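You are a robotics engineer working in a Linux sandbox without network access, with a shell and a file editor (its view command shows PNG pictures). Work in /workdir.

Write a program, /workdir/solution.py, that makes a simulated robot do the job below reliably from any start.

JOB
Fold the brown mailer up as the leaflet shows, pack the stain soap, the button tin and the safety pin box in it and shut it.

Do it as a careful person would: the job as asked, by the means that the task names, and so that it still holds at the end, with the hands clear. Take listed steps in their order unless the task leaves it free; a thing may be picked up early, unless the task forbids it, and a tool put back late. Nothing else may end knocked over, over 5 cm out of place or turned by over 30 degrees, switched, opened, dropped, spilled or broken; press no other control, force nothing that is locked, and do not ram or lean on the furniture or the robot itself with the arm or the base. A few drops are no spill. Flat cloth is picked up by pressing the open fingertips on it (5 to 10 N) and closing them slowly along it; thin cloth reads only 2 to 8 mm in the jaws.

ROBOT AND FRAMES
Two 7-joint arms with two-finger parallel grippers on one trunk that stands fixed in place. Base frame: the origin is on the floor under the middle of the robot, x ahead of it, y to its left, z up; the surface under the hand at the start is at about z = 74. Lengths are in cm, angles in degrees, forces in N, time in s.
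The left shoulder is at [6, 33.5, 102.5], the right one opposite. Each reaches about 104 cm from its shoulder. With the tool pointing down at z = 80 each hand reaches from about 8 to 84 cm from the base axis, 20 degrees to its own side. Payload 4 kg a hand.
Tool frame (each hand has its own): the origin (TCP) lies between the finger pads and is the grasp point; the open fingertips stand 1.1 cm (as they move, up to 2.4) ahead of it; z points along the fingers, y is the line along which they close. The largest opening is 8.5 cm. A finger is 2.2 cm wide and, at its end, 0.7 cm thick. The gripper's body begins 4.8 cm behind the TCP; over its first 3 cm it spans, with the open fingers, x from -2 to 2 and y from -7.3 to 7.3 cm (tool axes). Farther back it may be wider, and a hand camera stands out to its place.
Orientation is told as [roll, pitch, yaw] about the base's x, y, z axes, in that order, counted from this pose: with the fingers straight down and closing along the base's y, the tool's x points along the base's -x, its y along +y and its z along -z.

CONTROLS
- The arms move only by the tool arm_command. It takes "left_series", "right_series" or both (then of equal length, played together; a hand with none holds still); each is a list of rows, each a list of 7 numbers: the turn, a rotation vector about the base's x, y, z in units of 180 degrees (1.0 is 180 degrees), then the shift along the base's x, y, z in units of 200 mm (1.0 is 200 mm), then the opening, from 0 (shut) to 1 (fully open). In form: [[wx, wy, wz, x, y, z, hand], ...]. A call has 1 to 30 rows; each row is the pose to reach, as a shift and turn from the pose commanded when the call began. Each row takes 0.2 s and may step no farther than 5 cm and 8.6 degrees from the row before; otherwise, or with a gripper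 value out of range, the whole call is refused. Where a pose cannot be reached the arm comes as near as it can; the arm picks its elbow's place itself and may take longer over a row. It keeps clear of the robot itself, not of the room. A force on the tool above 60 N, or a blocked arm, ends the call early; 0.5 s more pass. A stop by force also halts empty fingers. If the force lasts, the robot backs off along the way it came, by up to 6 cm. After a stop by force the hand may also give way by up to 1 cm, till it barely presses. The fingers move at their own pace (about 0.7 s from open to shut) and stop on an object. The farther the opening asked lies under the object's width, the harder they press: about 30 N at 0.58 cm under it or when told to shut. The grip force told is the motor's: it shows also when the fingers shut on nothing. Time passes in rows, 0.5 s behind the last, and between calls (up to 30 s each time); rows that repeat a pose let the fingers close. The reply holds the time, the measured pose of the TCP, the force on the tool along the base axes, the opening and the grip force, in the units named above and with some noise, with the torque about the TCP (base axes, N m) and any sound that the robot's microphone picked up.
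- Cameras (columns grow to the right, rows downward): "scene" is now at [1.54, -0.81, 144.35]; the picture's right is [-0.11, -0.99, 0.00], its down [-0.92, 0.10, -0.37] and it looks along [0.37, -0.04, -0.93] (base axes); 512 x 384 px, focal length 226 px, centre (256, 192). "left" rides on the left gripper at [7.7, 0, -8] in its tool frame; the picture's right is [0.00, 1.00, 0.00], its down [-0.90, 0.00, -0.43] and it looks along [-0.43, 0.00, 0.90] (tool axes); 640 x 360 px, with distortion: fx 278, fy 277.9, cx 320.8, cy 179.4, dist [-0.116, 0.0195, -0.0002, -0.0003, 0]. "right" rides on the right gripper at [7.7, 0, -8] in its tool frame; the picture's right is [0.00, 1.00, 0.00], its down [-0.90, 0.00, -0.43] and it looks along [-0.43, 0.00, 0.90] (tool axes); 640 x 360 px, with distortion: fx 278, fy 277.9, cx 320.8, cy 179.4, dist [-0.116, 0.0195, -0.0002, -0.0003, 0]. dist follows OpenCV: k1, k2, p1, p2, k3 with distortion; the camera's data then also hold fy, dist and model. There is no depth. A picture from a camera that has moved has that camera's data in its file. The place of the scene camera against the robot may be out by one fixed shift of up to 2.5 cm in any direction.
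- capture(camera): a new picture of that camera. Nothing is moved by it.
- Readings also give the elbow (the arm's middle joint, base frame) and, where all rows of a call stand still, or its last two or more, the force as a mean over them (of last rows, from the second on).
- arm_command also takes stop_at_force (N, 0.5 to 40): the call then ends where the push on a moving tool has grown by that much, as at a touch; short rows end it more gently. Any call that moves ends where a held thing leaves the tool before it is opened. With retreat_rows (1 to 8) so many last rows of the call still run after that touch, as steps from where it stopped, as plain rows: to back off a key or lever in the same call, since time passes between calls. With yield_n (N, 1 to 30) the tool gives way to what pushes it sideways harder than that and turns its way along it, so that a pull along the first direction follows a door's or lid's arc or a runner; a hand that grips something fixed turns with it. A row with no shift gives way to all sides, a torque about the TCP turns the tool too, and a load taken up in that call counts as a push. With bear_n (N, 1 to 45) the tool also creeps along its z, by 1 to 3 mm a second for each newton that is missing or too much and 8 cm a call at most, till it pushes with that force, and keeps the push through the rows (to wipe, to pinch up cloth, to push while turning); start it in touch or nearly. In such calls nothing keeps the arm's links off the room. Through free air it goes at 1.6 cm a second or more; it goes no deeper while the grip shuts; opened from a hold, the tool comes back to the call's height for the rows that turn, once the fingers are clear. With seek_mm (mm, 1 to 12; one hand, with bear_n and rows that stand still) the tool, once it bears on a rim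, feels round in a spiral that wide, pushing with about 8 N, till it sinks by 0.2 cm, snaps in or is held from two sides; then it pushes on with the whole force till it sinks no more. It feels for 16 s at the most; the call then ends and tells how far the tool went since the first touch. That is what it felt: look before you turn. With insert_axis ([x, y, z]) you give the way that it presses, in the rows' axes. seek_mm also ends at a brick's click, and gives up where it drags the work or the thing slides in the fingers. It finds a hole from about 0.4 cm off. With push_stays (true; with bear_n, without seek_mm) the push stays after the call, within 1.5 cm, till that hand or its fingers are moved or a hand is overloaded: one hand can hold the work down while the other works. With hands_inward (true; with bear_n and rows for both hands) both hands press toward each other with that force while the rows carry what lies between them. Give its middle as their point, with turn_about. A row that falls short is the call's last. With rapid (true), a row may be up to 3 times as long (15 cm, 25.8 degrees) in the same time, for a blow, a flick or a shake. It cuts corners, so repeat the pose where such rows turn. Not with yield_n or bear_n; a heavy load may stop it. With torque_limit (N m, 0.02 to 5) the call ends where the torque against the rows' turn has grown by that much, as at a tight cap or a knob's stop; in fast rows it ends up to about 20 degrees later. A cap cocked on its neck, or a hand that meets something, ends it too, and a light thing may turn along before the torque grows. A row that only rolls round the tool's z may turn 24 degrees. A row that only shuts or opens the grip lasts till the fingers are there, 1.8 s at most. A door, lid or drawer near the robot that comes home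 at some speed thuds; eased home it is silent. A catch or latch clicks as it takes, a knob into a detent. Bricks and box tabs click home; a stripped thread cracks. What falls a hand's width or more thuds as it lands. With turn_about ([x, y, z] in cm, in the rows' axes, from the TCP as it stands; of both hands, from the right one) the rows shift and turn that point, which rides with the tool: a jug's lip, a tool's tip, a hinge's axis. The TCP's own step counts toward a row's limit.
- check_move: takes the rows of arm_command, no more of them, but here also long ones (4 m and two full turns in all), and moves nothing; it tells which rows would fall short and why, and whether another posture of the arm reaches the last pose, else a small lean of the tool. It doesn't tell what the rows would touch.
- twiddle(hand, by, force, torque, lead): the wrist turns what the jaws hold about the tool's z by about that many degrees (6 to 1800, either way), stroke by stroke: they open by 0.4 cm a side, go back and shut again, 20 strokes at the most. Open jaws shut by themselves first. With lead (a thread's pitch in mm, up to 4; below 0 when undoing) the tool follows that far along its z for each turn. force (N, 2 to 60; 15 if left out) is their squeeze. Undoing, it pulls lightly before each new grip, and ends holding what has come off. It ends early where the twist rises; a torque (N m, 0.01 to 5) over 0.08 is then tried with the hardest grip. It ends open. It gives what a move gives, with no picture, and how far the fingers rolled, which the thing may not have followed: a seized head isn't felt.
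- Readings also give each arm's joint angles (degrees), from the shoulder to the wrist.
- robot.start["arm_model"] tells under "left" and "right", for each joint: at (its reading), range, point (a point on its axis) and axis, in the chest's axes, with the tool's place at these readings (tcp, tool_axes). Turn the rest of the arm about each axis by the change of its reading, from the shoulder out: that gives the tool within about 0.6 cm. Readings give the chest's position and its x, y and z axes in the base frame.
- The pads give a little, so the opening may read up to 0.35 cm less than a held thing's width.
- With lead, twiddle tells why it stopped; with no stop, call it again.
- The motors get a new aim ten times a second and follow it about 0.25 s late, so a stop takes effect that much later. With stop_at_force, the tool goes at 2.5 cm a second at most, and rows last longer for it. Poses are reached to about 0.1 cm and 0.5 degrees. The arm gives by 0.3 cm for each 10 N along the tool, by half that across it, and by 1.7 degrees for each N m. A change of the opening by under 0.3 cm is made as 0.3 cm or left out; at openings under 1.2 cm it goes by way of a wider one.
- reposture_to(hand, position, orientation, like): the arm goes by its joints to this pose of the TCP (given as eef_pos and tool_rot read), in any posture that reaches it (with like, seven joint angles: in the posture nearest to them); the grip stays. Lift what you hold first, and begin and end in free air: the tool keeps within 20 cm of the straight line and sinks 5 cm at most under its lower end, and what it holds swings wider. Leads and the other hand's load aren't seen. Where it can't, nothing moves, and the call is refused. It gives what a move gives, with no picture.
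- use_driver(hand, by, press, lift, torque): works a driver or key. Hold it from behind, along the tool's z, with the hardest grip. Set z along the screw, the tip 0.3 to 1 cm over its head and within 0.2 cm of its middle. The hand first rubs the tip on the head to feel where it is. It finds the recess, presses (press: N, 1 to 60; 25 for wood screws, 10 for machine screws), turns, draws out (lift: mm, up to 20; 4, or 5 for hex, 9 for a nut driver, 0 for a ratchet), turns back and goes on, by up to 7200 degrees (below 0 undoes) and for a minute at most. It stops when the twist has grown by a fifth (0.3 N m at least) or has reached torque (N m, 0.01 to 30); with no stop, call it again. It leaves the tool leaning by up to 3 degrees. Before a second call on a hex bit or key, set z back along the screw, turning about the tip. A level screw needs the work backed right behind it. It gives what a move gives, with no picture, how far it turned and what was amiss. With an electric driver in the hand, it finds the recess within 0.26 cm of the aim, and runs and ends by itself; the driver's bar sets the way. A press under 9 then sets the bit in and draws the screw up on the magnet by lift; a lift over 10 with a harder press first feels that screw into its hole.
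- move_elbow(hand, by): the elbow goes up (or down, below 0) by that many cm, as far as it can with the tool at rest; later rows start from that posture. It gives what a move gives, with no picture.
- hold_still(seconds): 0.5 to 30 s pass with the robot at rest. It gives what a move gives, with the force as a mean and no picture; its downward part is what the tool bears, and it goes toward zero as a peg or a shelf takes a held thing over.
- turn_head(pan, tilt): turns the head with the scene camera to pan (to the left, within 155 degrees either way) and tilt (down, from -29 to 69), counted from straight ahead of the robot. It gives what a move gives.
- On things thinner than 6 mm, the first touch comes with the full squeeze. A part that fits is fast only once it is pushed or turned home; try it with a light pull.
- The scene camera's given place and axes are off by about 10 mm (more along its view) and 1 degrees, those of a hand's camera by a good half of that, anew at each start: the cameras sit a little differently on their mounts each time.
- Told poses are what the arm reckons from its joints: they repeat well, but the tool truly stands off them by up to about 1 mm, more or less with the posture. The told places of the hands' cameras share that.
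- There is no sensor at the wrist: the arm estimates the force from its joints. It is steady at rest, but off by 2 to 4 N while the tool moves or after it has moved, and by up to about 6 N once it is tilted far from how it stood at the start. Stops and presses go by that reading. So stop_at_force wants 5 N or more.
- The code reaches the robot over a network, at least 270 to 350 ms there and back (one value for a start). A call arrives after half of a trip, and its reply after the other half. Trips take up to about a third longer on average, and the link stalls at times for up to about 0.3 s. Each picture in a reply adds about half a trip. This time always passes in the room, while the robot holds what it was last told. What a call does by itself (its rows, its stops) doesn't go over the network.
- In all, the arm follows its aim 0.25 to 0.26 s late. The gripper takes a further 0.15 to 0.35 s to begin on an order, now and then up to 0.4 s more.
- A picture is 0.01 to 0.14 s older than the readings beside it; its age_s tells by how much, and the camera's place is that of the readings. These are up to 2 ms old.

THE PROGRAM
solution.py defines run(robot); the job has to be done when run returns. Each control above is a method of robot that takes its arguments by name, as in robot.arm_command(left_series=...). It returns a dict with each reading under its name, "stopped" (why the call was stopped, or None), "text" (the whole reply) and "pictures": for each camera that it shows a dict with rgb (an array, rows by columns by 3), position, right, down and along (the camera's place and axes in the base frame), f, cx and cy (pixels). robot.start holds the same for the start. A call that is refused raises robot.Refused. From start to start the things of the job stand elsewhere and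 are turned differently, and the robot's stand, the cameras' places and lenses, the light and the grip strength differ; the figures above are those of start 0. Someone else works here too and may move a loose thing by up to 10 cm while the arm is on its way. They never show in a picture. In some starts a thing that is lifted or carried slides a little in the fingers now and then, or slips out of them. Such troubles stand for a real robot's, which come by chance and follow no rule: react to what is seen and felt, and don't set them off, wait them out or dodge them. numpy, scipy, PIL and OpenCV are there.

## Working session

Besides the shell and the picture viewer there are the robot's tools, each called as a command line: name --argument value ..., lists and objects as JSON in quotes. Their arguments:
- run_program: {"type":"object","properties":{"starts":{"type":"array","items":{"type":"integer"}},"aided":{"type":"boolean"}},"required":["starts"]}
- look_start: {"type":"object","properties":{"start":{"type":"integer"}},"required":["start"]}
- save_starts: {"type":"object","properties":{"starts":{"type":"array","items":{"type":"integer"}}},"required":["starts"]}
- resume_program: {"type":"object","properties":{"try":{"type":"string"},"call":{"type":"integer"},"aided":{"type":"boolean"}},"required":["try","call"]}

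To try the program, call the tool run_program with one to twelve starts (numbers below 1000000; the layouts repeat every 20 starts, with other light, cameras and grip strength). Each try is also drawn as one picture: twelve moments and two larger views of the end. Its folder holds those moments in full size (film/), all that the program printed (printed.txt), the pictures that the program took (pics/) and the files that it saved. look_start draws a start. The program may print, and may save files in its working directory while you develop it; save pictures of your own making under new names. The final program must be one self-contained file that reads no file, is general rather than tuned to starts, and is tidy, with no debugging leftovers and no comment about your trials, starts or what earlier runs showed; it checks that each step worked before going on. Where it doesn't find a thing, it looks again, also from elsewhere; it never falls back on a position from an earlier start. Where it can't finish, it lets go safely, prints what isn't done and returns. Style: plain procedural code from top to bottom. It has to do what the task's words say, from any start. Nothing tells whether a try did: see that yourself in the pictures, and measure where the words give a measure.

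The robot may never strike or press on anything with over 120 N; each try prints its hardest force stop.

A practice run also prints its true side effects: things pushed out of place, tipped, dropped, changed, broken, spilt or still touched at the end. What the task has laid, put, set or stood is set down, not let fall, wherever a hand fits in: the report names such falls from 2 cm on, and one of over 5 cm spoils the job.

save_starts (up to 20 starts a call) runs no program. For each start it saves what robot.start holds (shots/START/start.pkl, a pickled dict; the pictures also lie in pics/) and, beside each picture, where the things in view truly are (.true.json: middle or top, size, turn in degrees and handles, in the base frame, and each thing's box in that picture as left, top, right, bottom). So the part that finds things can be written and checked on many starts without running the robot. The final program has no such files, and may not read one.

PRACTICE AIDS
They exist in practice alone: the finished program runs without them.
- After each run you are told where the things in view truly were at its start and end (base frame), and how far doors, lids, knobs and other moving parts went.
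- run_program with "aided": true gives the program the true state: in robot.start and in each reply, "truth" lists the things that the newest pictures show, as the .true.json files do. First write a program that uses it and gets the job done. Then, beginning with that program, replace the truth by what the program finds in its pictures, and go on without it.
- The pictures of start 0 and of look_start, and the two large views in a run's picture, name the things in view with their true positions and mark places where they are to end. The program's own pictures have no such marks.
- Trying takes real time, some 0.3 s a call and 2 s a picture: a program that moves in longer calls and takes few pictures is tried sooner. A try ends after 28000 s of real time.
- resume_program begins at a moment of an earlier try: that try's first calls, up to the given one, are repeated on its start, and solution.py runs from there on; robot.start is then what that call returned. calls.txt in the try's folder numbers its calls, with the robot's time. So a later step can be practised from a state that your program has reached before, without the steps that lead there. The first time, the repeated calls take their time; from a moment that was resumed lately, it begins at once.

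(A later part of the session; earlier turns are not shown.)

View /workdir/v/both.png

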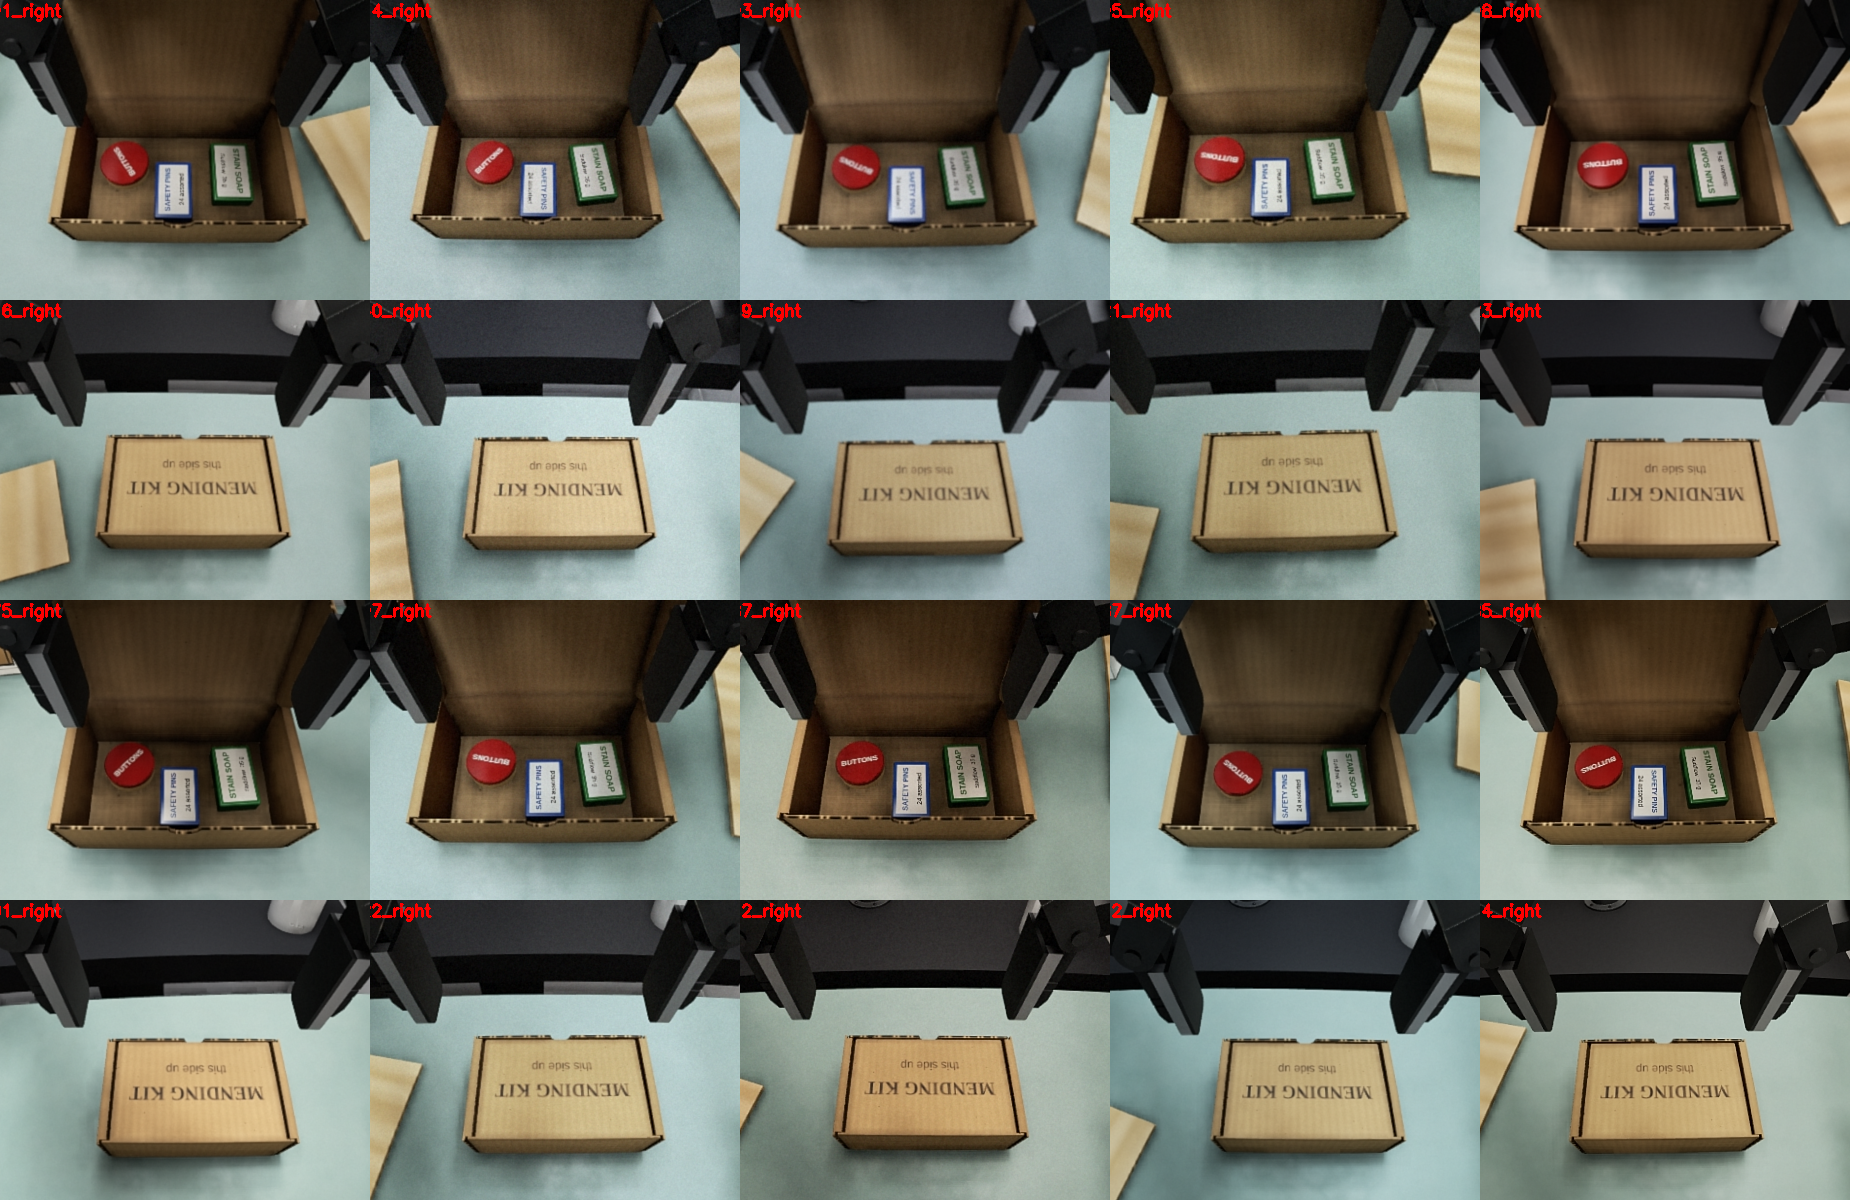

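run_program --starts '[160,161,162,163,164,165,166,167,168,169]'

```text
start 160: the program ran to its end; ended at 1243 s after 460 calls; force stops 0; side effects: none; picture: runs/103_start160/film.png
truly, at the start (base frame, cm): brown mailer middle [33.7, 11.9, 74.1], turned -116.0 degrees; stain soap middle [37.2, -19.4, 75.7], turned -80.0 degrees; brown mailer inside top [34.1, 11.7, 74.3], turned -116.0 degrees; button tin middle [28.2, -20.4, 75.7], turned -84.0 degrees; safety pin box middle [45.6, -18.4, 75.7], turned -89.0 degrees; goods board middle [37.2, -19.4, 74.4], turned -84.0 degrees; brown mailer back wall middle [41.7, 8.0, 74.1], turned to -0.0 degrees (shut 90.0, open 0.0); brown mailer left back ear middle [46.5, 18.5, 74.1], turned to 0.0 degrees (shut 90.0, open 0.0); brown mailer lid middle [49.4, 4.3, 74.1], turned to -0.0 degrees (shut 90.0, open 0.0); brown mailer left lid wing middle [54.0, 13.7, 74.1], turned to 0.0 degrees (shut 90.0, open 0.0); brown mailer right lid wing middle [44.9, -5.2, 74.1], turned to 0.0 degrees (shut 90.0, open 0.0); brown mailer left outer wall middle [39.2, 23.1, 74.1], turned to -0.0 degrees (shut 90.0, open 0.0); brown mailer right back ear middle [36.5, -2.2, 74.1], turned to 0.0 degrees (shut 90.0, open 0.0); brown mailer tuck flap middle [56.9, 0.7, 74.1], turned to -0.0 degrees (shut 90.0, open 0.0); brown mailer left wall top middle [40.7, 26.3, 74.1], turned to 0.0 degrees (shut 90.0, open 0.0); brown mailer left inner wall middle [42.2, 29.4, 74.1], turned to 0.0 degrees (shut 90.0, open 0.0)
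truly, at the end (base frame, cm): brown mailer right wall top middle [40.2, 1.2, 80.5], turned to 87.1 degrees (shut 90.0, open 0.0); brown mailer left wall top middle [39.0, 19.2, 80.4], turned to 90.5 degrees (shut 90.0, open 0.0); brown mailer right outer wall middle [40.2, 0.9, 77.3], turned to 89.6 degrees (shut 90.0, open 0.0); brown mailer left outer wall middle [39.0, 19.5, 77.3], turned to 89.6 degrees (shut 90.0, open 0.0); brown mailer right lid wing middle [40.2, 2.0, 77.9], turned to 89.0 degrees (shut 90.0, open 0.0); brown mailer left lid wing middle [39.1, 18.4, 78.0], turned to 89.0 degrees (shut 90.0, open 0.0); brown mailer right inner wall middle [40.1, 1.6, 77.4], turned to 92.3 degrees (shut 90.0, open 0.0); brown mailer left inner wall middle [39.0, 18.8, 77.3], turned to 88.8 degrees (shut 90.0, open 0.0); goods board middle [37.2, -19.4, 74.4], turned -84.0 degrees; brown mailer lid middle [39.6, 10.2, 80.3], turned to 90.7 degrees (shut 90.0, open 0.0); brown mailer back wall middle [45.2, 10.6, 77.3], turned to 91.1 degrees (shut 90.0, open 0.0); brown mailer front wall middle [33.9, 9.8, 77.3], turned to 89.3 degrees (shut 90.0, open 0.0); mailer leaflet middle [62.3, 53.5, 88.3], turned -90.0 degrees; orange t-shirt middle [37.1, 67.6, 77.7], its own corners (two of the hem, then the upper outer ends) [[37.5, 59.7, 74.6], [36.7, 66.9, 74.6], [46.9, 72.5, 74.6], [29.4, 62.1, 74.6]], the middle of its top edge [39.4, 76.0, 75.0], 20% lying open; dryer basket middle [38.0, 67.3, 78.5], turned 0.0 degrees
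truly, parts that move: brown mailer back wall turns from 90 (shut) to 0 (open) degrees: -0 at the start, -0 to 136.4 on the way, 91.1 at the end; brown mailer left back ear turns from 90 (shut) to 0 (open) degrees: 0 at the start, -3.5 to 146.5 on the way, 89.5 at the end; brown mailer lid turns from 90 (shut) to 0 (open) degrees: -0 at the start, -37.6 to 90.8 on the way, 90.7 at the end; brown mailer left lid wing turns from 90 (shut) to 0 (open) degrees: 0 at the start, 0 to 149.5 on the way, 89 at the end; brown mailer right lid wing turns from 90 (shut) to 0 (open) degrees: 0 at the start, -30.5 to 149.5 on the way, 89 at the end; brown mailer left outer wall turns from 90 (shut) to 0 (open) degrees: -0 at the start, -0.1 to 90.4 on the way, 89.6 at the end; brown mailer right back ear turns from 90 (shut) to 0 (open) degrees: 0 at the start, -3.5 to 147 on the way, 89.5 at the end; brown mailer tuck flap turns from 90 (shut) to 0 (open) degrees: -0 at the start, -0 to 140.6 on the way, 88.9 at the end

start 161: the program ran to its end; ended at 1277 s after 461 calls; force stops 0; side effects: none; picture: runs/103_start161/film.png
truly, at the start (base frame, cm): brown mailer middle [36.4, 20.8, 74.1], turned -105.0 degrees; stain soap middle [42.1, -16.6, 75.7], turned -78.0 degrees; brown mailer inside top [36.8, 20.7, 74.3], turned -105.0 degrees; button tin middle [33.2, -17.9, 75.7], turned -82.0 degrees; safety pin box middle [50.6, -15.5, 75.7], turned -87.0 degrees; brown mailer left back ear middle [47.8, 29.6, 74.1], turned to 0.0 degrees (shut 90.0, open 0.0); brown mailer left lid wing middle [56.0, 26.3, 74.1], turned to 0.0 degrees (shut 90.0, open 0.0); goods board middle [42.1, -16.6, 74.4], turned -82.0 degrees; brown mailer left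 outer wall middle [39.7, 32.8, 74.1], turned to -0.0 degrees (shut 90.0, open 0.0); brown mailer left wall top middle [40.6, 36.2, 74.1], turned to 0.0 degrees (shut 90.0, open 0.0); brown mailer left inner wall middle [41.5, 39.5, 74.1], turned to 0.0 degrees (shut 90.0, open 0.0); brown mailer back wall middle [44.9, 18.5, 74.1], turned to -0.0 degrees (shut 90.0, open 0.0); brown mailer lid middle [53.2, 16.2, 74.1], turned to -0.0 degrees (shut 90.0, open 0.0); brown mailer left front ear middle [31.1, 34.1, 74.1], turned to -0.0 degrees (shut 90.0, open 0.0); brown mailer tuck flap middle [61.2, 14.0, 74.1], turned to -0.0 degrees (shut 90.0, open 0.0); brown mailer right inner wall middle [31.3, 2.0, 74.1], turned to 0.0 degrees (shut 90.0, open 0.0)
truly, at the end (base frame, cm): brown mailer middle [43.2, 9.9, 74.1], turned -89.0 degrees; brown mailer right wall top middle [43.4, 0.8, 80.5], turned to 86.9 degrees (shut 90.0, open 0.0); brown mailer left wall top middle [43.0, 18.9, 80.5], turned to 89.4 degrees (shut 90.0, open 0.0); goods board middle [42.1, -16.6, 74.4], turned -82.0 degrees; brown mailer right outer wall middle [43.4, 0.5, 77.3], turned to 89.6 degrees (shut 90.0, open 0.0); brown mailer left outer wall middle [43.0, 19.2, 77.3], turned to 89.6 degrees (shut 90.0, open 0.0); brown mailer right lid wing middle [43.4, 1.6, 77.9], turned to 89.0 degrees (shut 90.0, open 0.0); brown mailer left lid wing middle [43.1, 18.0, 77.9], turned to 91.8 degrees (shut 90.0, open 0.0); brown mailer right inner wall middle [43.4, 1.2, 77.4], turned to 92.4 degrees (shut 90.0, open 0.0); brown mailer left inner wall middle [43.0, 18.5, 77.4], turned to 89.9 degrees (shut 90.0, open 0.0); brown mailer lid middle [43.2, 9.9, 80.3], turned to 90.7 degrees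 (shut 90.0, open 0.0); brown mailer back wall middle [48.8, 10.0, 77.3], turned to 91.2 degrees (shut 90.0, open 0.0); brown mailer tuck flap middle [37.8, 9.7, 77.3], turned to 88.9 degrees (shut 90.0, open 0.0); brown mailer front wall middle [37.5, 9.7, 77.3], turned to 89.2 degrees (shut 90.0, open 0.0); mailer leaflet middle [67.5, 59.0, 88.3], turned -90.0 degrees; orange t-shirt middle [42.1, 72.6, 77.7], its own corners (two of the hem, then the upper outer ends) [[42.6, 64.7, 74.6], [41.7, 71.9, 74.6], [51.9, 77.5, 74.6], [34.4, 67.1, 74.6]], the middle of its top edge [44.4, 81.0, 75.0], 20% lying open
truly, parts that move: brown mailer left back ear turns from 90 (shut) to 0 (open) degrees: 0 at the start, -1.6 to 146.3 on the way, 89.5 at the end; brown mailer left lid wing turns from 90 (shut) to 0 (open) degrees: 0 at the start, 0 to 154.6 on the way, 91.8 at the end; brown mailer left outer wall turns from 90 (shut) to 0 (open) degrees: -0 at the start, -0.1 to 90.4 on the way, 89.6 at the end; brown mailer left wall top turns from 90 (shut) to 0 (open) degrees: 0 at the start, 0 to 99.5 on the way, 89.4 at the end; brown mailer left inner wall turns from 90 (shut) to 0 (open) degrees: 0 at the start, 0 to 109.4 on the way, 89.9 at the end; brown mailer back wall turns from 90 (shut) to 0 (open) degrees: -0 at the start, -0 to 135.2 on the way, 91.2 at the end; brown mailer lid turns from 90 (shut) to 0 (open) degrees: -0 at the start, -36.1 to 90.8 on the way, 90.7 at the end; brown mailer left front ear turns from 90 (shut) to 0 (open) degrees: -0 at the start, -3.3 to 146.8 on the way, 89.5 at the end

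start 162: the program ran to its end; ended at 1284 s after 469 calls; force stops 0; side effects: none; picture: runs/103_start162/film.png
truly, at the start (base frame, cm): brown mailer middle [46.0, 11.9, 74.1], turned -116.0 degrees; stain soap middle [47.5, -25.9, 75.7], turned -120.0 degrees; brown mailer inside top [46.4, 11.7, 74.3], turned -116.0 degrees; button tin middle [40.1, -20.8, 75.7], turned -124.0 degrees; safety pin box middle [54.6, -30.7, 75.7], turned -129.0 degrees; brown mailer left outer wall middle [51.6, 23.1, 74.1], turned to -0.0 degrees (shut 90.0, open 0.0); brown mailer left back ear middle [58.9, 18.4, 74.1], turned to 0.0 degrees (shut 90.0, open 0.0); brown mailer back wall middle [53.9, 8.0, 74.1], turned to -0.0 degrees (shut 90.0, open 0.0); brown mailer left wall top middle [53.1, 26.2, 74.1], turned to 0.0 degrees (shut 90.0, open 0.0); goods board middle [47.5, -25.9, 74.4], turned -124.0 degrees; brown mailer left front ear middle [43.3, 26.1, 74.1], turned to -0.0 degrees (shut 90.0, open 0.0); brown mailer left inner wall middle [54.6, 29.3, 74.1], turned to 0.0 degrees (shut 90.0, open 0.0); brown mailer front wall middle [38.2, 15.8, 74.1], turned to 0.0 degrees (shut 90.0, open 0.0); brown mailer left lid wing middle [66.4, 13.6, 74.1], turned to 0.0 degrees (shut 90.0, open 0.0); brown mailer lid middle [61.7, 4.2, 74.1], turned to -0.0 degrees (shut 90.0, open 0.0); brown mailer right back ear middle [48.7, -2.2, 74.1], turned to 0.0 degrees (shut 90.0, open 0.0)
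truly, at the end (base frame, cm): brown mailer right wall top middle [42.3, 0.6, 80.5], turned to 84.9 degrees (shut 90.0, open 0.0); brown mailer left wall top middle [43.1, 18.6, 80.5], turned to 88.5 degrees (shut 90.0, open 0.0); brown mailer right outer wall middle [42.3, 0.3, 77.3], turned to 89.6 degrees (shut 90.0, open 0.0); brown mailer left outer wall middle [43.1, 18.9, 77.3], turned to 89.6 degrees (shut 90.0, open 0.0); brown mailer right lid wing middle [42.4, 1.4, 78.0], turned to 89.0 degrees (shut 90.0, open 0.0); brown mailer left lid wing middle [43.2, 17.8, 78.0], turned to 90.6 degrees (shut 90.0, open 0.0); brown mailer right inner wall middle [42.4, 1.0, 77.4], turned to 94.4 degrees (shut 90.0, open 0.0); brown mailer left inner wall middle [43.1, 18.2, 77.4], turned to 90.9 degrees (shut 90.0, open 0.0); goods board middle [47.5, -25.9, 74.4], turned -124.0 degrees; brown mailer lid middle [42.8, 9.6, 80.3], turned to 90.4 degrees (shut 90.0, open 0.0); brown mailer tuck flap middle [37.4, 9.8, 77.4], turned to 89.2 degrees (shut 90.0, open 0.0); brown mailer back wall middle [48.3, 9.4, 77.3], turned to 91.0 degrees (shut 90.0, open 0.0); brown mailer front wall middle [37.1, 9.9, 77.3], turned to 89.3 degrees (shut 90.0, open 0.0); mailer leaflet middle [67.5, 49.0, 88.3], turned -90.0 degrees; orange t-shirt middle [42.1, 62.6, 77.7], its own corners (two of the hem, then the upper outer ends) [[42.5, 54.7, 74.6], [41.7, 61.9, 74.6], [51.9, 67.5, 74.6], [34.4, 57.1, 74.6]], the middle of its top edge [44.4, 71.0, 75.0], 20% lying open; dryer basket middle [43.0, 62.3, 78.5], turned 0.0 degrees
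truly, parts that move: brown mailer left outer wall turns from 90 (shut) to 0 (open) degrees: -0 at the start, -0.1 to 90.4 on the way, 89.6 at the end; brown mailer left back ear turns from 90 (shut) to 0 (open) degrees: 0 at the start, -2.2 to 144.7 on the way, 89.5 at the end; brown mailer back wall turns from 90 (shut) to 0 (open) degrees: -0 at the start, -0 to 135.6 on the way, 91 at the end; brown mailer left wall top turns from 90 (shut) to 0 (open) degrees: 0 at the start, 0 to 99.1 on the way, 88.5 at the end; brown mailer left front ear turns from 90 (shut) to 0 (open) degrees: -0 at the start, -3.9 to 146 on the way, 89.5 at the end; brown mailer left inner wall turns from 90 (shut) to 0 (open) degrees: 0 at the start, 0 to 108.6 on the way, 90.9 at the end; brown mailer front wall turns from 90 (shut) to 0 (open) degrees: 0 at the start, 0 to 136.6 on the way, 89.3 at the end; brown mailer left lid wing turns from 90 (shut) to 0 (open) degrees: 0 at the start, 0 to 152.5 on the way, 90.6 at the end

start 163: the program ran to its end; ended at 1341 s after 505 calls; force stops 0; side effects: none; picture: runs/103_start163/film.png
truly, at the start (base frame, cm): brown mailer middle [34.6, 15.7, 74.1], turned -92.0 degrees; stain soap middle [51.9, -18.0, 75.7], turned 92.0 degrees; brown mailer inside top [35.0, 15.7, 74.3], turned -92.0 degrees; button tin middle [60.9, -18.4, 75.7], turned 88.0 degrees; safety pin box middle [43.4, -17.7, 75.7], turned 83.0 degrees; brown mailer lid middle [52.0, 15.1, 74.1], turned to -0.0 degrees (shut 90.0, open 0.0); brown mailer back wall middle [43.4, 15.4, 74.1], turned to -0.0 degrees (shut 90.0, open 0.0); brown mailer tuck flap middle [60.3, 14.8, 74.1], turned to -0.0 degrees (shut 90.0, open 0.0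); brown mailer left lid wing middle [52.4, 25.6, 74.1], turned to 0.0 degrees (shut 90.0, open 0.0); brown mailer right lid wing middle [51.7, 4.6, 74.1], turned to 0.0 degrees (shut 90.0, open 0.0); brown mailer left back ear middle [43.6, 26.9, 74.1], turned to 0.0 degrees (shut 90.0, open 0.0); brown mailer right back ear middle [42.8, 3.9, 74.1], turned to 0.0 degrees (shut 90.0, open 0.0); brown mailer left outer wall middle [35.0, 28.2, 74.1], turned to -0.0 degrees (shut 90.0, open 0.0); goods board middle [51.9, -18.0, 74.4], turned 88.0 degrees; brown mailer right outer wall middle [34.2, 3.2, 74.1], turned to -0.0 degrees (shut 90.0, open 0.0); brown mailer left wall top middle [35.1, 31.7, 74.1], turned to 0.0 degrees (shut 90.0, open 0.0)
truly, at the end (base frame, cm): brown mailer left wall top middle [42.6, 18.9, 80.4], turned to 90.5 degrees (shut 90.0, open 0.0); brown mailer right wall top middle [42.6, 0.9, 80.5], turned to 85.4 degrees (shut 90.0, open 0.0); brown mailer left outer wall middle [42.6, 19.2, 77.3], turned to 89.6 degrees (shut 90.0, open 0.0); brown mailer right outer wall middle [42.6, 0.5, 77.3], turned to 89.6 degrees (shut 90.0, open 0.0); brown mailer left lid wing middle [42.7, 18.1, 78.0], turned to 90.1 degrees (shut 90.0, open 0.0); brown mailer right lid wing middle [42.7, 1.7, 78.0], turned to 89.0 degrees (shut 90.0, open 0.0); brown mailer right inner wall middle [42.6, 1.3, 77.4], turned to 93.9 degrees (shut 90.0, open 0.0); brown mailer left inner wall middle [42.6, 18.5, 77.3], turned to 88.9 degrees (shut 90.0, open 0.0); goods board middle [51.9, -18.0, 74.4], turned 88.0 degrees; brown mailer lid middle [42.7, 9.9, 80.3], turned to 90.3 degrees (shut 90.0, open 0.0); brown mailer tuck flap middle [37.2, 9.9, 77.4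], turned to 89.4 degrees (shut 90.0, open 0.0); brown mailer back wall middle [48.2, 9.9, 77.3], turned to 91.1 degrees (shut 90.0, open 0.0); brown mailer front wall middle [36.9, 9.9, 77.3], turned to 89.2 degrees (shut 90.0, open 0.0); mailer leaflet middle [67.5, 54.0, 88.3], turned -90.0 degrees; orange t-shirt middle [42.1, 67.6, 77.7], its own corners (two of the hem, then the upper outer ends) [[42.5, 59.7, 74.6], [41.7, 66.9, 74.6], [51.9, 72.5, 74.6], [34.4, 62.1, 74.6]], the middle of its top edge [44.4, 76.0, 75.0], 20% lying open; dryer basket middle [43.0, 67.3, 78.5], turned 0.0 degrees
truly, parts that move: brown mailer lid turns from 90 (shut) to 0 (open) degrees: -0 at the start, -39.8 to 90.3 on the way, 90.3 at the end; brown mailer back wall turns from 90 (shut) to 0 (open) degrees: -0 at the start, -0 to 138.1 on the way, 91.1 at the end; brown mailer tuck flap turns from 90 (shut) to 0 (open) degrees: -0 at the start, -0 to 141.8 on the way, 89.4 at the end; brown mailer left lid wing turns from 90 (shut) to 0 (open) degrees: 0 at the start, 0 to 152 on the way, 90.1 at the end; brown mailer right lid wing turns from 90 (shut) to 0 (open) degrees: 0 at the start, -29.9 to 145 on the way, 89 at the end; brown mailer left back ear turns from 90 (shut) to 0 (open) degrees: 0 at the start, -6.5 to 148.6 on the way, 89.5 at the end; brown mailer right back ear turns from 90 (shut) to 0 (open) degrees: 0 at the start, -6.5 to 143 on the way, 89.5 at the end; brown mailer left outer wall turns from 90 (shut) to 0 (open) degrees: -0 at the start, -0.1 to 90.4 on the way, 89.6 at the end

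start 164: the program ran to its end; ended at 1357 s after 490 calls; force stops 0; side effects: none; picture: runs/103_start164/film.png
truly, at the start (base frame, cm): brown mailer middle [40.2, 17.8, 74.1], turned -91.0 degrees; stain soap middle [49.2, -19.0, 75.7], turned -93.0 degrees; brown mailer inside top [40.6, 17.8, 74.3], turned -91.0 degrees; button tin middle [40.3, -17.9, 75.7], turned -97.0 degrees; safety pin box middle [57.6, -19.9, 75.7], turned -102.0 degrees; goods board middle [49.2, -19.0, 74.4], turned -97.0 degrees; brown mailer back wall middle [49.0, 17.6, 74.1], turned to -0.0 degrees (shut 90.0, open 0.0); brown mailer right back ear middle [48.6, 6.1, 74.1], turned to 0.0 degrees (shut 90.0, open 0.0); brown mailer right outer wall middle [39.9, 5.3, 74.1], turned to -0.0 degrees (shut 90.0, open 0.0); brown mailer right inner wall middle [39.7, -1.6, 74.1], turned to 0.0 degrees (shut 90.0, open 0.0); brown mailer right wall top middle [39.8, 1.8, 74.1], turned to 0.0 degrees (shut 90.0, open 0.0); brown mailer front wall middle [31.4, 18.0, 74.1], turned to 0.0 degrees (shut 90.0, open 0.0); brown mailer lid middle [57.6, 17.4, 74.1], turned to -0.0 degrees (shut 90.0, open 0.0); brown mailer right front ear middle [31.2, 6.6, 74.1], turned to -0.0 degrees (shut 90.0, open 0.0); brown mailer right lid wing middle [57.4, 6.8, 74.1], turned to 0.0 degrees (shut 90.0, open 0.0); brown mailer left back ear middle [49.2, 29.1, 74.1], turned to 0.0 degrees (shut 90.0, open 0.0)
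truly, at the end (base frame, cm): brown mailer left wall top middle [39.5, 18.8, 80.5], turned to 88.9 degrees (shut 90.0, open 0.0); brown mailer right wall top middle [39.4, 0.8, 80.5], turned to 85.0 degrees (shut 90.0, open 0.0); brown mailer left outer wall middle [39.5, 19.2, 77.3], turned to 89.6 degrees (shut 90.0, open 0.0); brown mailer left lid wing middle [39.5, 18.0, 78.0], turned to 90.3 degrees (shut 90.0, open 0.0); brown mailer right outer wall middle [39.4, 0.5, 77.3], turned to 89.6 degrees (shut 90.0, open 0.0); brown mailer right lid wing middle [39.4, 1.6, 78.0], turned to 89.0 degrees (shut 90.0, open 0.0); brown mailer left inner wall middle [39.5, 18.4, 77.4], turned to 90.4 degrees (shut 90.0, open 0.0); brown mailer right inner wall middle [39.4, 1.2, 77.4], turned to 94.3 degrees (shut 90.0, open 0.0); goods board middle [49.2, -19.0, 74.4], turned -97.0 degrees; brown mailer lid middle [39.5, 9.8, 80.3], turned to 89.9 degrees (shut 90.0, open 0.0); brown mailer tuck flap middle [34.0, 9.8, 77.4], turned to 89.8 degrees (shut 90.0, open 0.0); brown mailer back wall middle [45.0, 9.8, 77.3], turned to 91.2 degrees (shut 90.0, open 0.0); brown mailer front wall middle [33.7, 9.8, 77.3], turned to 89.2 degrees (shut 90.0, open 0.0); mailer leaflet middle [62.5, 54.0, 88.3], turned -90.0 degrees; orange t-shirt middle [37.1, 67.6, 77.7], its own corners (two of the hem, then the upper outer ends) [[37.5, 59.7, 74.6], [36.7, 66.9, 74.6], [46.9, 72.5, 74.6], [29.4, 62.1, 74.6]], the middle of its top edge [39.4, 76.0, 75.0], 20% lying open; dryer basket middle [38.0, 67.3, 78.5], turned 0.0 degrees
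truly, parts that move: brown mailer back wall turns from 90 (shut) to 0 (open) degrees: -0 at the start, -0 to 136.2 on the way, 91.2 at the end; brown mailer right back ear turns from 90 (shut) to 0 (open) degrees: 0 at the start, -3.1 to 145.6 on the way, 89.5 at the end; brown mailer right outer wall turns from 90 (shut) to 0 (open) degrees: -0 at the start, -0.1 to 90.4 on the way, 89.6 at the end; brown mailer right inner wall turns from 90 (shut) to 0 (open) degrees: 0 at the start, 0 to 109.7 on the way, 94.3 at the end; brown mailer right wall top turns from 90 (shut) to 0 (open) degrees: 0 at the start, 0 to 98.8 on the way, 85 at the end; brown mailer front wall turns from 90 (shut) to 0 (open) degrees: 0 at the start, 0 to 136.3 on the way, 89.2 at the end; brown mailer lid turns from 90 (shut) to 0 (open) degrees: -0 at the start, -37.6 to 89.9 on the way, 89.9 at the end; brown mailer right front ear turns from 90 (shut) to 0 (open) degrees: -0 at the start, -3.3 to 146.3 on the way, 89.5 at the end
packing the stain soap: stopped in row 14 (right hand): the held thing left the tool; the commanded pose is now the measured one

start 165: the program ran to its end; ended at 1242 s after 464 calls; force stops 0; side effects: none; picture: runs/103_start165/film.png
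truly, at the start (base frame, cm): brown mailer middle [37.0, 12.6, 74.1], turned -113.0 degrees; stain soap middle [47.7, -18.2, 75.7], turned -99.0 degrees; brown mailer inside top [37.4, 12.4, 74.3], turned -113.0 degrees; button tin middle [38.9, -16.3, 75.7], turned -103.0 degrees; safety pin box middle [56.0, -20.1, 75.7], turned -108.0 degrees; brown mailer left back ear middle [49.5, 19.8, 74.1], turned to 0.0 degrees (shut 90.0, open 0.0); brown mailer left outer wall middle [41.9, 24.1, 74.1], turned to -0.0 degrees (shut 90.0, open 0.0); brown mailer left wall top middle [43.2, 27.3, 74.1], turned to 0.0 degrees (shut 90.0, open 0.0); goods board middle [47.7, -18.2, 74.4], turned -103.0 degrees; brown mailer left inner wall middle [44.6, 30.5, 74.1], turned to 0.0 degrees (shut 90.0, open 0.0); brown mailer left lid wing middle [57.2, 15.5, 74.1], turned to 0.0 degrees (shut 90.0, open 0.0); brown mailer back wall middle [45.2, 9.1, 74.1], turned to -0.0 degrees (shut 90.0, open 0.0); brown mailer left front ear middle [33.5, 26.5, 74.1], turned to -0.0 degrees (shut 90.0, open 0.0); brown mailer lid middle [53.1, 5.8, 74.1], turned to -0.0 degrees (shut 90.0, open 0.0); brown mailer right lid wing middle [49.1, -3.9, 74.1], turned to 0.0 degrees (shut 90.0, open 0.0); brown mailer front wall middle [29.0, 16.0, 74.1], turned to 0.0 degrees (shut 90.0, open 0.0)
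truly, at the end (base frame, cm): brown mailer right wall top middle [42.5, 0.6, 80.5], turned to 84.3 degrees (shut 90.0, open 0.0); brown mailer left wall top middle [42.7, 18.7, 80.5], turned to 88.8 degrees (shut 90.0, open 0.0); brown mailer right outer wall middle [42.4, 0.3, 77.3], turned to 89.6 degrees (shut 90.0, open 0.0); brown mailer left outer wall middle [42.8, 19.0, 77.3], turned to 89.6 degrees (shut 90.0, open 0.0); brown mailer right lid wing middle [42.5, 1.4, 78.0], turned to 89.0 degrees (shut 90.0, open 0.0); brown mailer left lid wing middle [42.8, 17.9, 78.0], turned to 89.9 degrees (shut 90.0, open 0.0); brown mailer right inner wall middle [42.5, 1.0, 77.4], turned to 95.0 degrees (shut 90.0, open 0.0); goods board middle [47.7, -18.2, 74.4], turned -103.0 degrees; brown mailer left inner wall middle [42.7, 18.3, 77.4], turned to 90.5 degrees (shut 90.0, open 0.0); brown mailer lid middle [42.6, 9.7, 80.3], turned to 90.4 degrees (shut 90.0, open 0.0); brown mailer tuck flap middle [37.2, 9.7, 77.3], turned to 89.2 degrees (shut 90.0, open 0.0); brown mailer back wall middle [48.2, 9.6, 77.3], turned to 91.2 degrees (shut 90.0, open 0.0); brown mailer front wall middle [36.9, 9.8, 77.3], turned to 89.2 degrees (shut 90.0, open 0.0); mailer leaflet middle [67.5, 55.3, 88.3], turned -90.0 degrees; orange t-shirt middle [42.1, 67.6, 77.7], its own corners (two of the hem, then the upper outer ends) [[42.5, 59.7, 74.6], [41.7, 66.9, 74.6], [51.9, 72.5, 74.6], [34.4, 62.1, 74.6]], the middle of its top edge [44.4, 76.0, 75.0], 20% lying open; dryer basket middle [43.0, 67.3, 78.5], turned 0.0 degrees
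truly, parts that move: brown mailer left back ear turns from 90 (shut) to 0 (open) degrees: 0 at the start, -2.6 to 145.2 on the way, 89.5 at the end; brown mailer left outer wall turns from 90 (shut) to 0 (open) degrees: -0 at the start, -0.1 to 90.4 on the way, 89.6 at the end; brown mailer left wall top turns from 90 (shut) to 0 (open) degrees: 0 at the start, 0 to 99.1 on the way, 88.8 at the end; brown mailer left inner wall turns from 90 (shut) to 0 (open) degrees: 0 at the start, -0.1 to 108.2 on the way, 90.5 at the end; brown mailer left lid wing turns from 90 (shut) to 0 (open) degrees: 0 at the start, 0 to 151.6 on the way, 89.9 at the end; brown mailer back wall turns from 90 (shut) to 0 (open) degrees: -0 at the start, -0 to 135.8 on the way, 91.2 at the end; brown mailer left front ear turns from 90 (shut) to 0 (open) degrees: -0 at the start, -3 to 147.5 on the way, 89.5 at the end; brown mailer lid turns from 90 (shut) to 0 (open) degrees: -0 at the start, -37.2 to 90.5 on the way, 90.4 at the end

start 166: the program ran to its end; ended at 1296 s after 474 calls; force stops 0; side effects: none; picture: runs/103_start166/film.png
truly, at the start (base frame, cm): brown mailer middle [44.3, 23.7, 74.2], turned -120.0 degrees; stain soap middle [42.0, -6.6, 75.8], turned 100.0 degrees; brown mailer inside top [44.6, 23.5, 74.3], turned -120.0 degrees; button tin middle [50.9, -5.7, 75.8], turned 96.0 degrees; safety pin box middle [33.5, -7.5, 75.8], turned 91.0 degrees; brown mailer left wall top middle [52.3, 37.5, 74.2], turned to 0.0 degrees (shut 90.0, open 0.0); brown mailer left outer wall middle [50.6, 34.5, 74.2], turned to -0.0 degrees (shut 90.0, open 0.0); brown mailer left inner wall middle [54.0, 40.4, 74.2], turned to 0.0 degrees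 (shut 90.0, open 0.0); brown mailer left front ear middle [42.6, 37.9, 74.2], turned to -0.0 degrees (shut 90.0, open 0.0); brown mailer left back ear middle [57.6, 29.3, 74.2], turned to -0.0 degrees (shut 90.0, open 0.0); brown mailer front wall middle [36.7, 28.1, 74.2], turned to 0.0 degrees (shut 90.0, open 0.0); brown mailer back wall middle [51.9, 19.2, 74.2], turned to -0.0 degrees (shut 90.0, open 0.0); brown mailer left lid wing middle [64.7, 24.0, 74.2], turned to -0.0 degrees (shut 90.0, open 0.0); goods board middle [42.0, -6.6, 74.5], turned 96.0 degrees; brown mailer lid middle [59.4, 14.9, 74.2], turned to -0.0 degrees (shut 90.0, open 0.0); mailer leaflet middle [67.5, 64.0, 88.3], turned -90.0 degrees
truly, at the end (base frame, cm): brown mailer right wall top middle [42.8, 7.5, 80.5], turned to 85.0 degrees (shut 90.0, open 0.0); brown mailer left wall top middle [42.6, 25.6, 80.5], turned to 90.0 degrees (shut 90.0, open 0.0); goods board middle [41.8, -6.3, 74.4], turned 98.0 degrees; brown mailer left outer wall middle [42.6, 25.9, 77.3], turned to 89.6 degrees (shut 90.0, open 0.0); brown mailer right outer wall middle [42.8, 7.2, 77.3], turned to 89.6 degrees (shut 90.0, open 0.0); brown mailer right lid wing middle [42.8, 8.3, 78.0], turned to 89.0 degrees (shut 90.0, open 0.0); brown mailer left lid wing middle [42.7, 24.7, 78.0], turned to 91.7 degrees (shut 90.0, open 0.0); brown mailer right inner wall middle [42.8, 7.9, 77.4], turned to 94.3 degrees (shut 90.0, open 0.0); brown mailer left inner wall middle [42.7, 25.2, 77.4], turned to 89.3 degrees (shut 90.0, open 0.0); brown mailer lid middle [42.7, 16.6, 80.3], turned to 90.5 degrees (shut 90.0, open 0.0); brown mailer tuck flap middle [37.3, 16.5, 77.3], turned to 89.1 degrees (shut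 90.0, open 0.0); brown mailer back wall middle [48.3, 16.6, 77.3], turned to 91.1 degrees (shut 90.0, open 0.0); brown mailer front wall middle [37.0, 16.5, 77.3], turned to 89.2 degrees (shut 90.0, open 0.0); mailer leaflet middle [67.5, 64.0, 88.3], turned -90.0 degrees; orange t-shirt middle [42.1, 77.6, 77.7], its own corners (two of the hem, then the upper outer ends) [[42.6, 69.7, 74.6], [41.7, 76.9, 74.6], [51.9, 82.5, 74.6], [34.4, 72.1, 74.6]], the middle of its top edge [44.4, 86.0, 75.0], 20% lying open; dryer basket middle [43.0, 77.3, 78.5], turned 0.0 degrees
truly, parts that move: brown mailer left wall top turns from 90 (shut) to 0 (open) degrees: 0 at the start, 0 to 99.3 on the way, 90 at the end; brown mailer left outer wall turns from 90 (shut) to 0 (open) degrees: -0 at the start, -0.1 to 90.4 on the way, 89.6 at the end; brown mailer left inner wall turns from 90 (shut) to 0 (open) degrees: 0 at the start, -0.1 to 106.4 on the way, 89.3 at the end; brown mailer left front ear turns from 90 (shut) to 0 (open) degrees: -0 at the start, -3.1 to 148.6 on the way, 89.5 at the end; brown mailer left back ear turns from 90 (shut) to 0 (open) degrees: -0 at the start, -1.4 to 145.1 on the way, 89.5 at the end; brown mailer front wall turns from 90 (shut) to 0 (open) degrees: 0 at the start, 0 to 136.2 on the way, 89.2 at the end; brown mailer back wall turns from 90 (shut) to 0 (open) degrees: -0 at the start, -0 to 135.1 on the way, 91.1 at the end; brown mailer left lid wing turns from 90 (shut) to 0 (open) degrees: -0 at the start, -0 to 154.5 on the way, 91.7 at the end

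start 167: the program ran to its end; ended at 1255 s after 451 calls; force stops 0; side effects: none; picture: runs/103_start167/film.png
truly, at the start (base frame, cm): brown mailer middle [38.9, 4.3, 74.1], turned -113.0 degrees; stain soap middle [40.6, -32.3, 75.7], turned 13.0 degrees; brown mailer inside top [39.2, 4.1, 74.3], turned -113.0 degrees; button tin middle [42.0, -41.2, 75.7], turned 9.0 degrees; safety pin box middle [39.3, -23.9, 75.7], turned 4.0 degrees; goods board middle [40.6, -32.3, 74.4], turned 9.0 degrees; brown mailer lid middle [55.0, -2.4, 74.1], turned to -0.0 degrees (shut 90.0, open 0.0); brown mailer back wall middle [47.0, 0.9, 74.1], turned to -0.0 degrees (shut 90.0, open 0.0); brown mailer left lid wing middle [59.0, 7.3, 74.1], turned to 0.0 degrees (shut 90.0, open 0.0); brown mailer tuck flap middle [62.6, -5.6, 74.1], turned to -0.0 degrees (shut 90.0, open 0.0); brown mailer left back ear middle [51.3, 11.5, 74.1], turned to 0.0 degrees (shut 90.0, open 0.0); brown mailer right lid wing middle [51.0, -12.2, 74.1], turned to 0.0 degrees (shut 90.0, open 0.0); brown mailer right back ear middle [42.4, -9.7, 74.1], turned to 0.0 degrees (shut 90.0, open 0.0); brown mailer left outer wall middle [43.6, 15.8, 74.1], turned to -0.0 degrees (shut 90.0, open 0.0); brown mailer left wall top middle [45.0, 19.0, 74.1], turned to 0.0 degrees (shut 90.0, open 0.0); brown mailer right outer wall middle [34.1, -7.3, 74.1], turned to -0.0 degrees (shut 90.0, open 0.0)
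truly, at the end (base frame, cm): brown mailer right wall top middle [41.9, 2.0, 80.5], turned to 85.5 degrees (shut 90.0, open 0.0); brown mailer left wall top middle [46.4, 19.5, 80.5], turned to 90.3 degrees (shut 90.0, open 0.0); brown mailer right outer wall middle [41.8, 1.7, 77.3], turned to 89.6 degrees (shut 90.0, open 0.0); brown mailer left outer wall middle [46.4, 19.8, 77.3], turned to 89.6 degrees (shut 90.0, open 0.0); brown mailer left lid wing middle [46.2, 18.7, 77.9], turned to 89.0 degrees (shut 90.0, open 0.0); brown mailer right lid wing middle [42.2, 2.7, 77.9], turned to 89.0 degrees (shut 90.0, open 0.0); brown mailer right inner wall middle [42.0, 2.4, 77.4], turned to 93.8 degrees (shut 90.0, open 0.0); brown mailer left inner wall middle [46.3, 19.1, 77.3], turned to 89.0 degrees (shut 90.0, open 0.0); mailer leaflet middle [67.5, 44.0, 88.3], turned -90.0 degrees; brown mailer lid middle [44.2, 10.7, 80.3], turned to 90.7 degrees (shut 90.0, open 0.0); brown mailer tuck flap middle [38.9, 12.1, 77.3], turned to 88.9 degrees (shut 90.0, open 0.0); brown mailer back wall middle [49.6, 9.4, 77.3], turned to 91.2 degrees (shut 90.0, open 0.0); brown mailer front wall middle [38.6, 12.1, 77.3], turned to 89.2 degrees (shut 90.0, open 0.0); goods board middle [40.6, -32.3, 74.4], turned 9.0 degrees; orange t-shirt middle [42.1, 57.6, 77.7], its own corners (two of the hem, then the upper outer ends) [[42.5, 49.7, 74.6], [41.7, 56.9, 74.6], [51.9, 62.5, 74.6], [34.4, 52.1, 74.6]], the middle of its top edge [44.4, 66.0, 75.0], 20% lying open; dryer basket middle [43.0, 57.3, 78.5], turned 0.0 degrees
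truly, parts that move: brown mailer lid turns from 90 (shut) to 0 (open) degrees: -0 at the start, -36 to 90.8 on the way, 90.7 at the end; brown mailer back wall turns from 90 (shut) to 0 (open) degrees: -0 at the start, -0 to 134.7 on the way, 91.2 at the end; brown mailer left lid wing turns from 90 (shut) to 0 (open) degrees: 0 at the start, 0 to 148.2 on the way, 89 at the end; brown mailer tuck flap turns from 90 (shut) to 0 (open) degrees: -0 at the start, -0 to 143.9 on the way, 88.9 at the end; brown mailer left back ear turns from 90 (shut) to 0 (open) degrees: 0 at the start, -0.8 to 143.6 on the way, 89.5 at the end; brown mailer right lid wing turns from 90 (shut) to 0 (open) degrees: 0 at the start, -36.6 to 149.9 on the way, 89 at the end; brown mailer right back ear turns from 90 (shut) to 0 (open) degrees: 0 at the start, -0.8 to 144.7 on the way, 89.5 at the end; brown mailer left outer wall turns from 90 (shut) to 0 (open) degrees: -0 at the start, -0.1 to 90.4 on the way, 89.6 at the end

start 168: the program ran to its end; ended at 1254 s after 452 calls; force stops 0; side effects: none; picture: runs/103_start168/film.png
truly, at the start (base frame, cm): brown mailer middle [34.5, 20.9, 74.1], turned -91.0 degrees; stain soap middle [46.8, -16.3, 75.7], turned 23.0 degrees; brown mailer inside top [34.9, 20.8, 74.3], turned -91.0 degrees; button tin middle [49.7, -24.8, 75.7], turned 19.0 degrees; safety pin box middle [44.0, -8.2, 75.7], turned 14.0 degrees; brown mailer lid middle [51.9, 20.6, 74.1], turned to -0.0 degrees (shut 90.0, open 0.0); brown mailer back wall middle [43.3, 20.7, 74.1], turned to -0.0 degrees (shut 90.0, open 0.0); goods board middle [46.8, -16.3, 74.4], turned 19.0 degrees; brown mailer left lid wing middle [52.1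, 31.1, 74.1], turned to 0.0 degrees (shut 90.0, open 0.0); brown mailer tuck flap middle [60.2, 20.4, 74.1], turned to -0.0 degrees (shut 90.0, open 0.0); brown mailer right lid wing middle [51.8, 10.0, 74.1], turned to 0.0 degrees (shut 90.0, open 0.0); brown mailer left back ear middle [43.3, 32.2, 74.1], turned to 0.0 degrees (shut 90.0, open 0.0); brown mailer right back ear middle [42.9, 9.2, 74.1], turned to 0.0 degrees (shut 90.0, open 0.0); brown mailer left outer wall middle [34.7, 33.4, 74.1], turned to -0.0 degrees (shut 90.0, open 0.0); brown mailer right inner wall middle [34.2, 1.4, 74.1], turned to 0.0 degrees (shut 90.0, open 0.0); brown mailer right outer wall middle [34.3, 8.4, 74.1], turned to -0.0 degrees (shut 90.0, open 0.0)
truly, at the end (base frame, cm): brown mailer left wall top middle [42.6, 21.5, 80.5], turned to 89.4 degrees (shut 90.0, open 0.0); brown mailer right wall top middle [42.9, 3.4, 80.5], turned to 84.4 degrees (shut 90.0, open 0.0); brown mailer left outer wall middle [42.6, 21.8, 77.3], turned to 89.6 degrees (shut 90.0, open 0.0); brown mailer right outer wall middle [42.9, 3.1, 77.3], turned to 89.6 degrees (shut 90.0, open 0.0); brown mailer left lid wing middle [42.6, 20.6, 78.0], turned to 91.3 degrees (shut 90.0, open 0.0); brown mailer right lid wing middle [42.9, 4.2, 78.0], turned to 89.0 degrees (shut 90.0, open 0.0); goods board middle [46.8, -16.3, 74.4], turned 19.0 degrees; brown mailer left inner wall middle [42.6, 21.1, 77.4], turned to 89.9 degrees (shut 90.0, open 0.0); brown mailer right inner wall middle [42.9, 3.8, 77.4], turned to 94.9 degrees (shut 90.0, open 0.0); brown mailer lid middle [42.7, 12.5, 80.3], turned to 90.0 degrees (shut 90.0, open 0.0); brown mailer tuck flap middle [37.3, 12.4, 77.4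], turned to 89.7 degrees (shut 90.0, open 0.0); brown mailer back wall middle [48.3, 12.5, 77.3], turned to 91.2 degrees (shut 90.0, open 0.0); brown mailer front wall middle [37.0, 12.4, 77.3], turned to 89.2 degrees (shut 90.0, open 0.0); mailer leaflet middle [67.5, 59.0, 88.3], turned -90.0 degrees; dryer basket middle [43.0, 72.3, 78.5], turned 0.0 degrees
truly, parts that move: brown mailer lid turns from 90 (shut) to 0 (open) degrees: -0 at the start, -36.1 to 90 on the way, 90 at the end; brown mailer back wall turns from 90 (shut) to 0 (open) degrees: -0 at the start, -0 to 135.1 on the way, 91.2 at the end; brown mailer left lid wing turns from 90 (shut) to 0 (open) degrees: 0 at the start, 0 to 153.6 on the way, 91.3 at the end; brown mailer tuck flap turns from 90 (shut) to 0 (open) degrees: -0 at the start, -0 to 141.5 on the way, 89.7 at the end; brown mailer right lid wing turns from 90 (shut) to 0 (open) degrees: 0 at the start, -29.7 to 145.3 on the way, 89 at the end; brown mailer left back ear turns from 90 (shut) to 0 (open) degrees: 0 at the start, -1.5 to 145.3 on the way, 89.5 at the end; brown mailer right back ear turns from 90 (shut) to 0 (open) degrees: 0 at the start, -1.5 to 144.8 on the way, 89.5 at the end; brown mailer left outer wall turns from 90 (shut) to 0 (open) degrees: -0 at the start, -0.1 to 90.4 on the way, 89.6 at the end

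start 169: the program ran to its end; ended at 1321 s after 461 calls; force stops 0; side effects: none; picture: runs/103_start169/film.png
truly, at the start (base frame, cm): brown mailer middle [39.8, 9.0, 74.1], turned -106.0 degrees; stain soap middle [47.1, -29.6, 75.7], turned -117.0 degrees; brown mailer inside top [40.2, 8.8, 74.3], turned -106.0 degrees; button tin middle [39.3, -25.0, 75.7], turned -121.0 degrees; safety pin box middle [54.4, -33.9, 75.7], turned -126.0 degrees; brown mailer left back ear middle [51.3, 17.6, 74.1], turned to 0.0 degrees (shut 90.0, open 0.0); brown mailer left lid wing middle [59.5, 14.2, 74.1], turned to 0.0 degrees (shut 90.0, open 0.0); brown mailer back wall middle [48.3, 6.5, 74.1], turned to -0.0 degrees (shut 90.0, open 0.0); brown mailer lid middle [56.6, 4.1, 74.1], turned to -0.0 degrees (shut 90.0, open 0.0); brown mailer left outer wall middle [43.2, 21.0, 74.1], turned to -0.0 degrees (shut 90.0, open 0.0); brown mailer tuck flap middle [64.5, 1.9, 74.1], turned to -0.0 degrees (shut 90.0, open 0.0); brown mailer left wall top middle [44.2, 24.3, 74.1], turned to 0.0 degrees (shut 90.0, open 0.0); brown mailer left inner wall middle [45.2, 27.6, 74.1], turned to 0.0 degrees (shut 90.0, open 0.0); brown mailer right lid wing middle [53.7, -6.0, 74.1], turned to 0.0 degrees (shut 90.0, open 0.0); goods board middle [47.1, -29.6, 74.4], turned -121.0 degrees; brown mailer right back ear middle [44.9, -4.5, 74.1], turned to 0.0 degrees (shut 90.0, open 0.0)
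truly, at the end (base frame, cm): brown mailer right wall top middle [42.4, -0.7, 80.5], turned to 86.7 degrees (shut 90.0, open 0.0); brown mailer left wall top middle [43.6, 17.3, 80.5], turned to 88.8 degrees (shut 90.0, open 0.0); brown mailer right outer wall middle [42.4, -1.1, 77.3], turned to 89.6 degrees (shut 90.0, open 0.0); brown mailer right lid wing middle [42.5, 0.0, 78.1], turned to 89.0 degrees (shut 90.0, open 0.0); brown mailer left outer wall middle [43.7, 17.6, 77.3], turned to 89.6 degrees (shut 90.0, open 0.0); brown mailer left lid wing middle [43.6, 16.5, 78.1], turned to 89.0 degrees (shut 90.0, open 0.0); brown mailer right inner wall middle [42.4, -0.4, 77.4], turned to 92.6 degrees (shut 90.0, open 0.0); brown mailer left inner wall middle [43.6, 16.9, 77.4], turned to 90.6 degrees (shut 90.0, open 0.0); brown mailer lid middle [43.1, 8.3, 80.4], turned to 89.5 degrees (shut 90.0, open 0.0); goods board middle [47.1, -29.6, 74.4], turned -121.0 degrees; mailer leaflet middle [67.5, 44.0, 88.3], turned -90.0 degrees; brown mailer tuck flap middle [37.6, 8.6, 77.5], turned to 90.2 degrees (shut 90.0, open 0.0); brown mailer back wall middle [48.6, 7.9, 77.3], turned to 91.0 degrees (shut 90.0, open 0.0); brown mailer front wall middle [37.3, 8.7, 77.3], turned to 89.3 degrees (shut 90.0, open 0.0); orange t-shirt middle [42.1, 57.6, 77.7], its own corners (two of the hem, then the upper outer ends) [[42.5, 49.7, 74.6], [41.7, 56.9, 74.6], [51.9, 62.5, 74.6], [34.4, 52.1, 74.6]], the middle of its top edge [44.4, 66.0, 75.0], 20% lying open; dryer basket middle [43.0, 57.3, 78.5], turned 0.0 degrees
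truly, parts that move: brown mailer left back ear turns from 90 (shut) to 0 (open) degrees: 0 at the start, -3.3 to 147 on the way, 89.5 at the end; brown mailer left lid wing turns from 90 (shut) to 0 (open) degrees: 0 at the start, 0 to 149.8 on the way, 89 at the end; brown mailer back wall turns from 90 (shut) to 0 (open) degrees: -0 at the start, -0 to 136.3 on the way, 91 at the end; brown mailer lid turns from 90 (shut) to 0 (open) degrees: -0 at the start, -37.4 to 89.5 on the way, 89.5 at the end; brown mailer left outer wall turns from 90 (shut) to 0 (open) degrees: -0 at the start, -0.1 to 90.4 on the way, 89.6 at the end; brown mailer tuck flap turns from 90 (shut) to 0 (open) degrees: -0 at the start, -0 to 142 on the way, 90.2 at the end; brown mailer left wall top turns from 90 (shut) to 0 (open) degrees: 0 at the start, 0 to 99.3 on the way, 88.8 at the end; brown mailer left inner wall turns from 90 (shut) to 0 (open) degrees: 0 at the start, -0.1 to 108.7 on the way, 90.6 at the end
```

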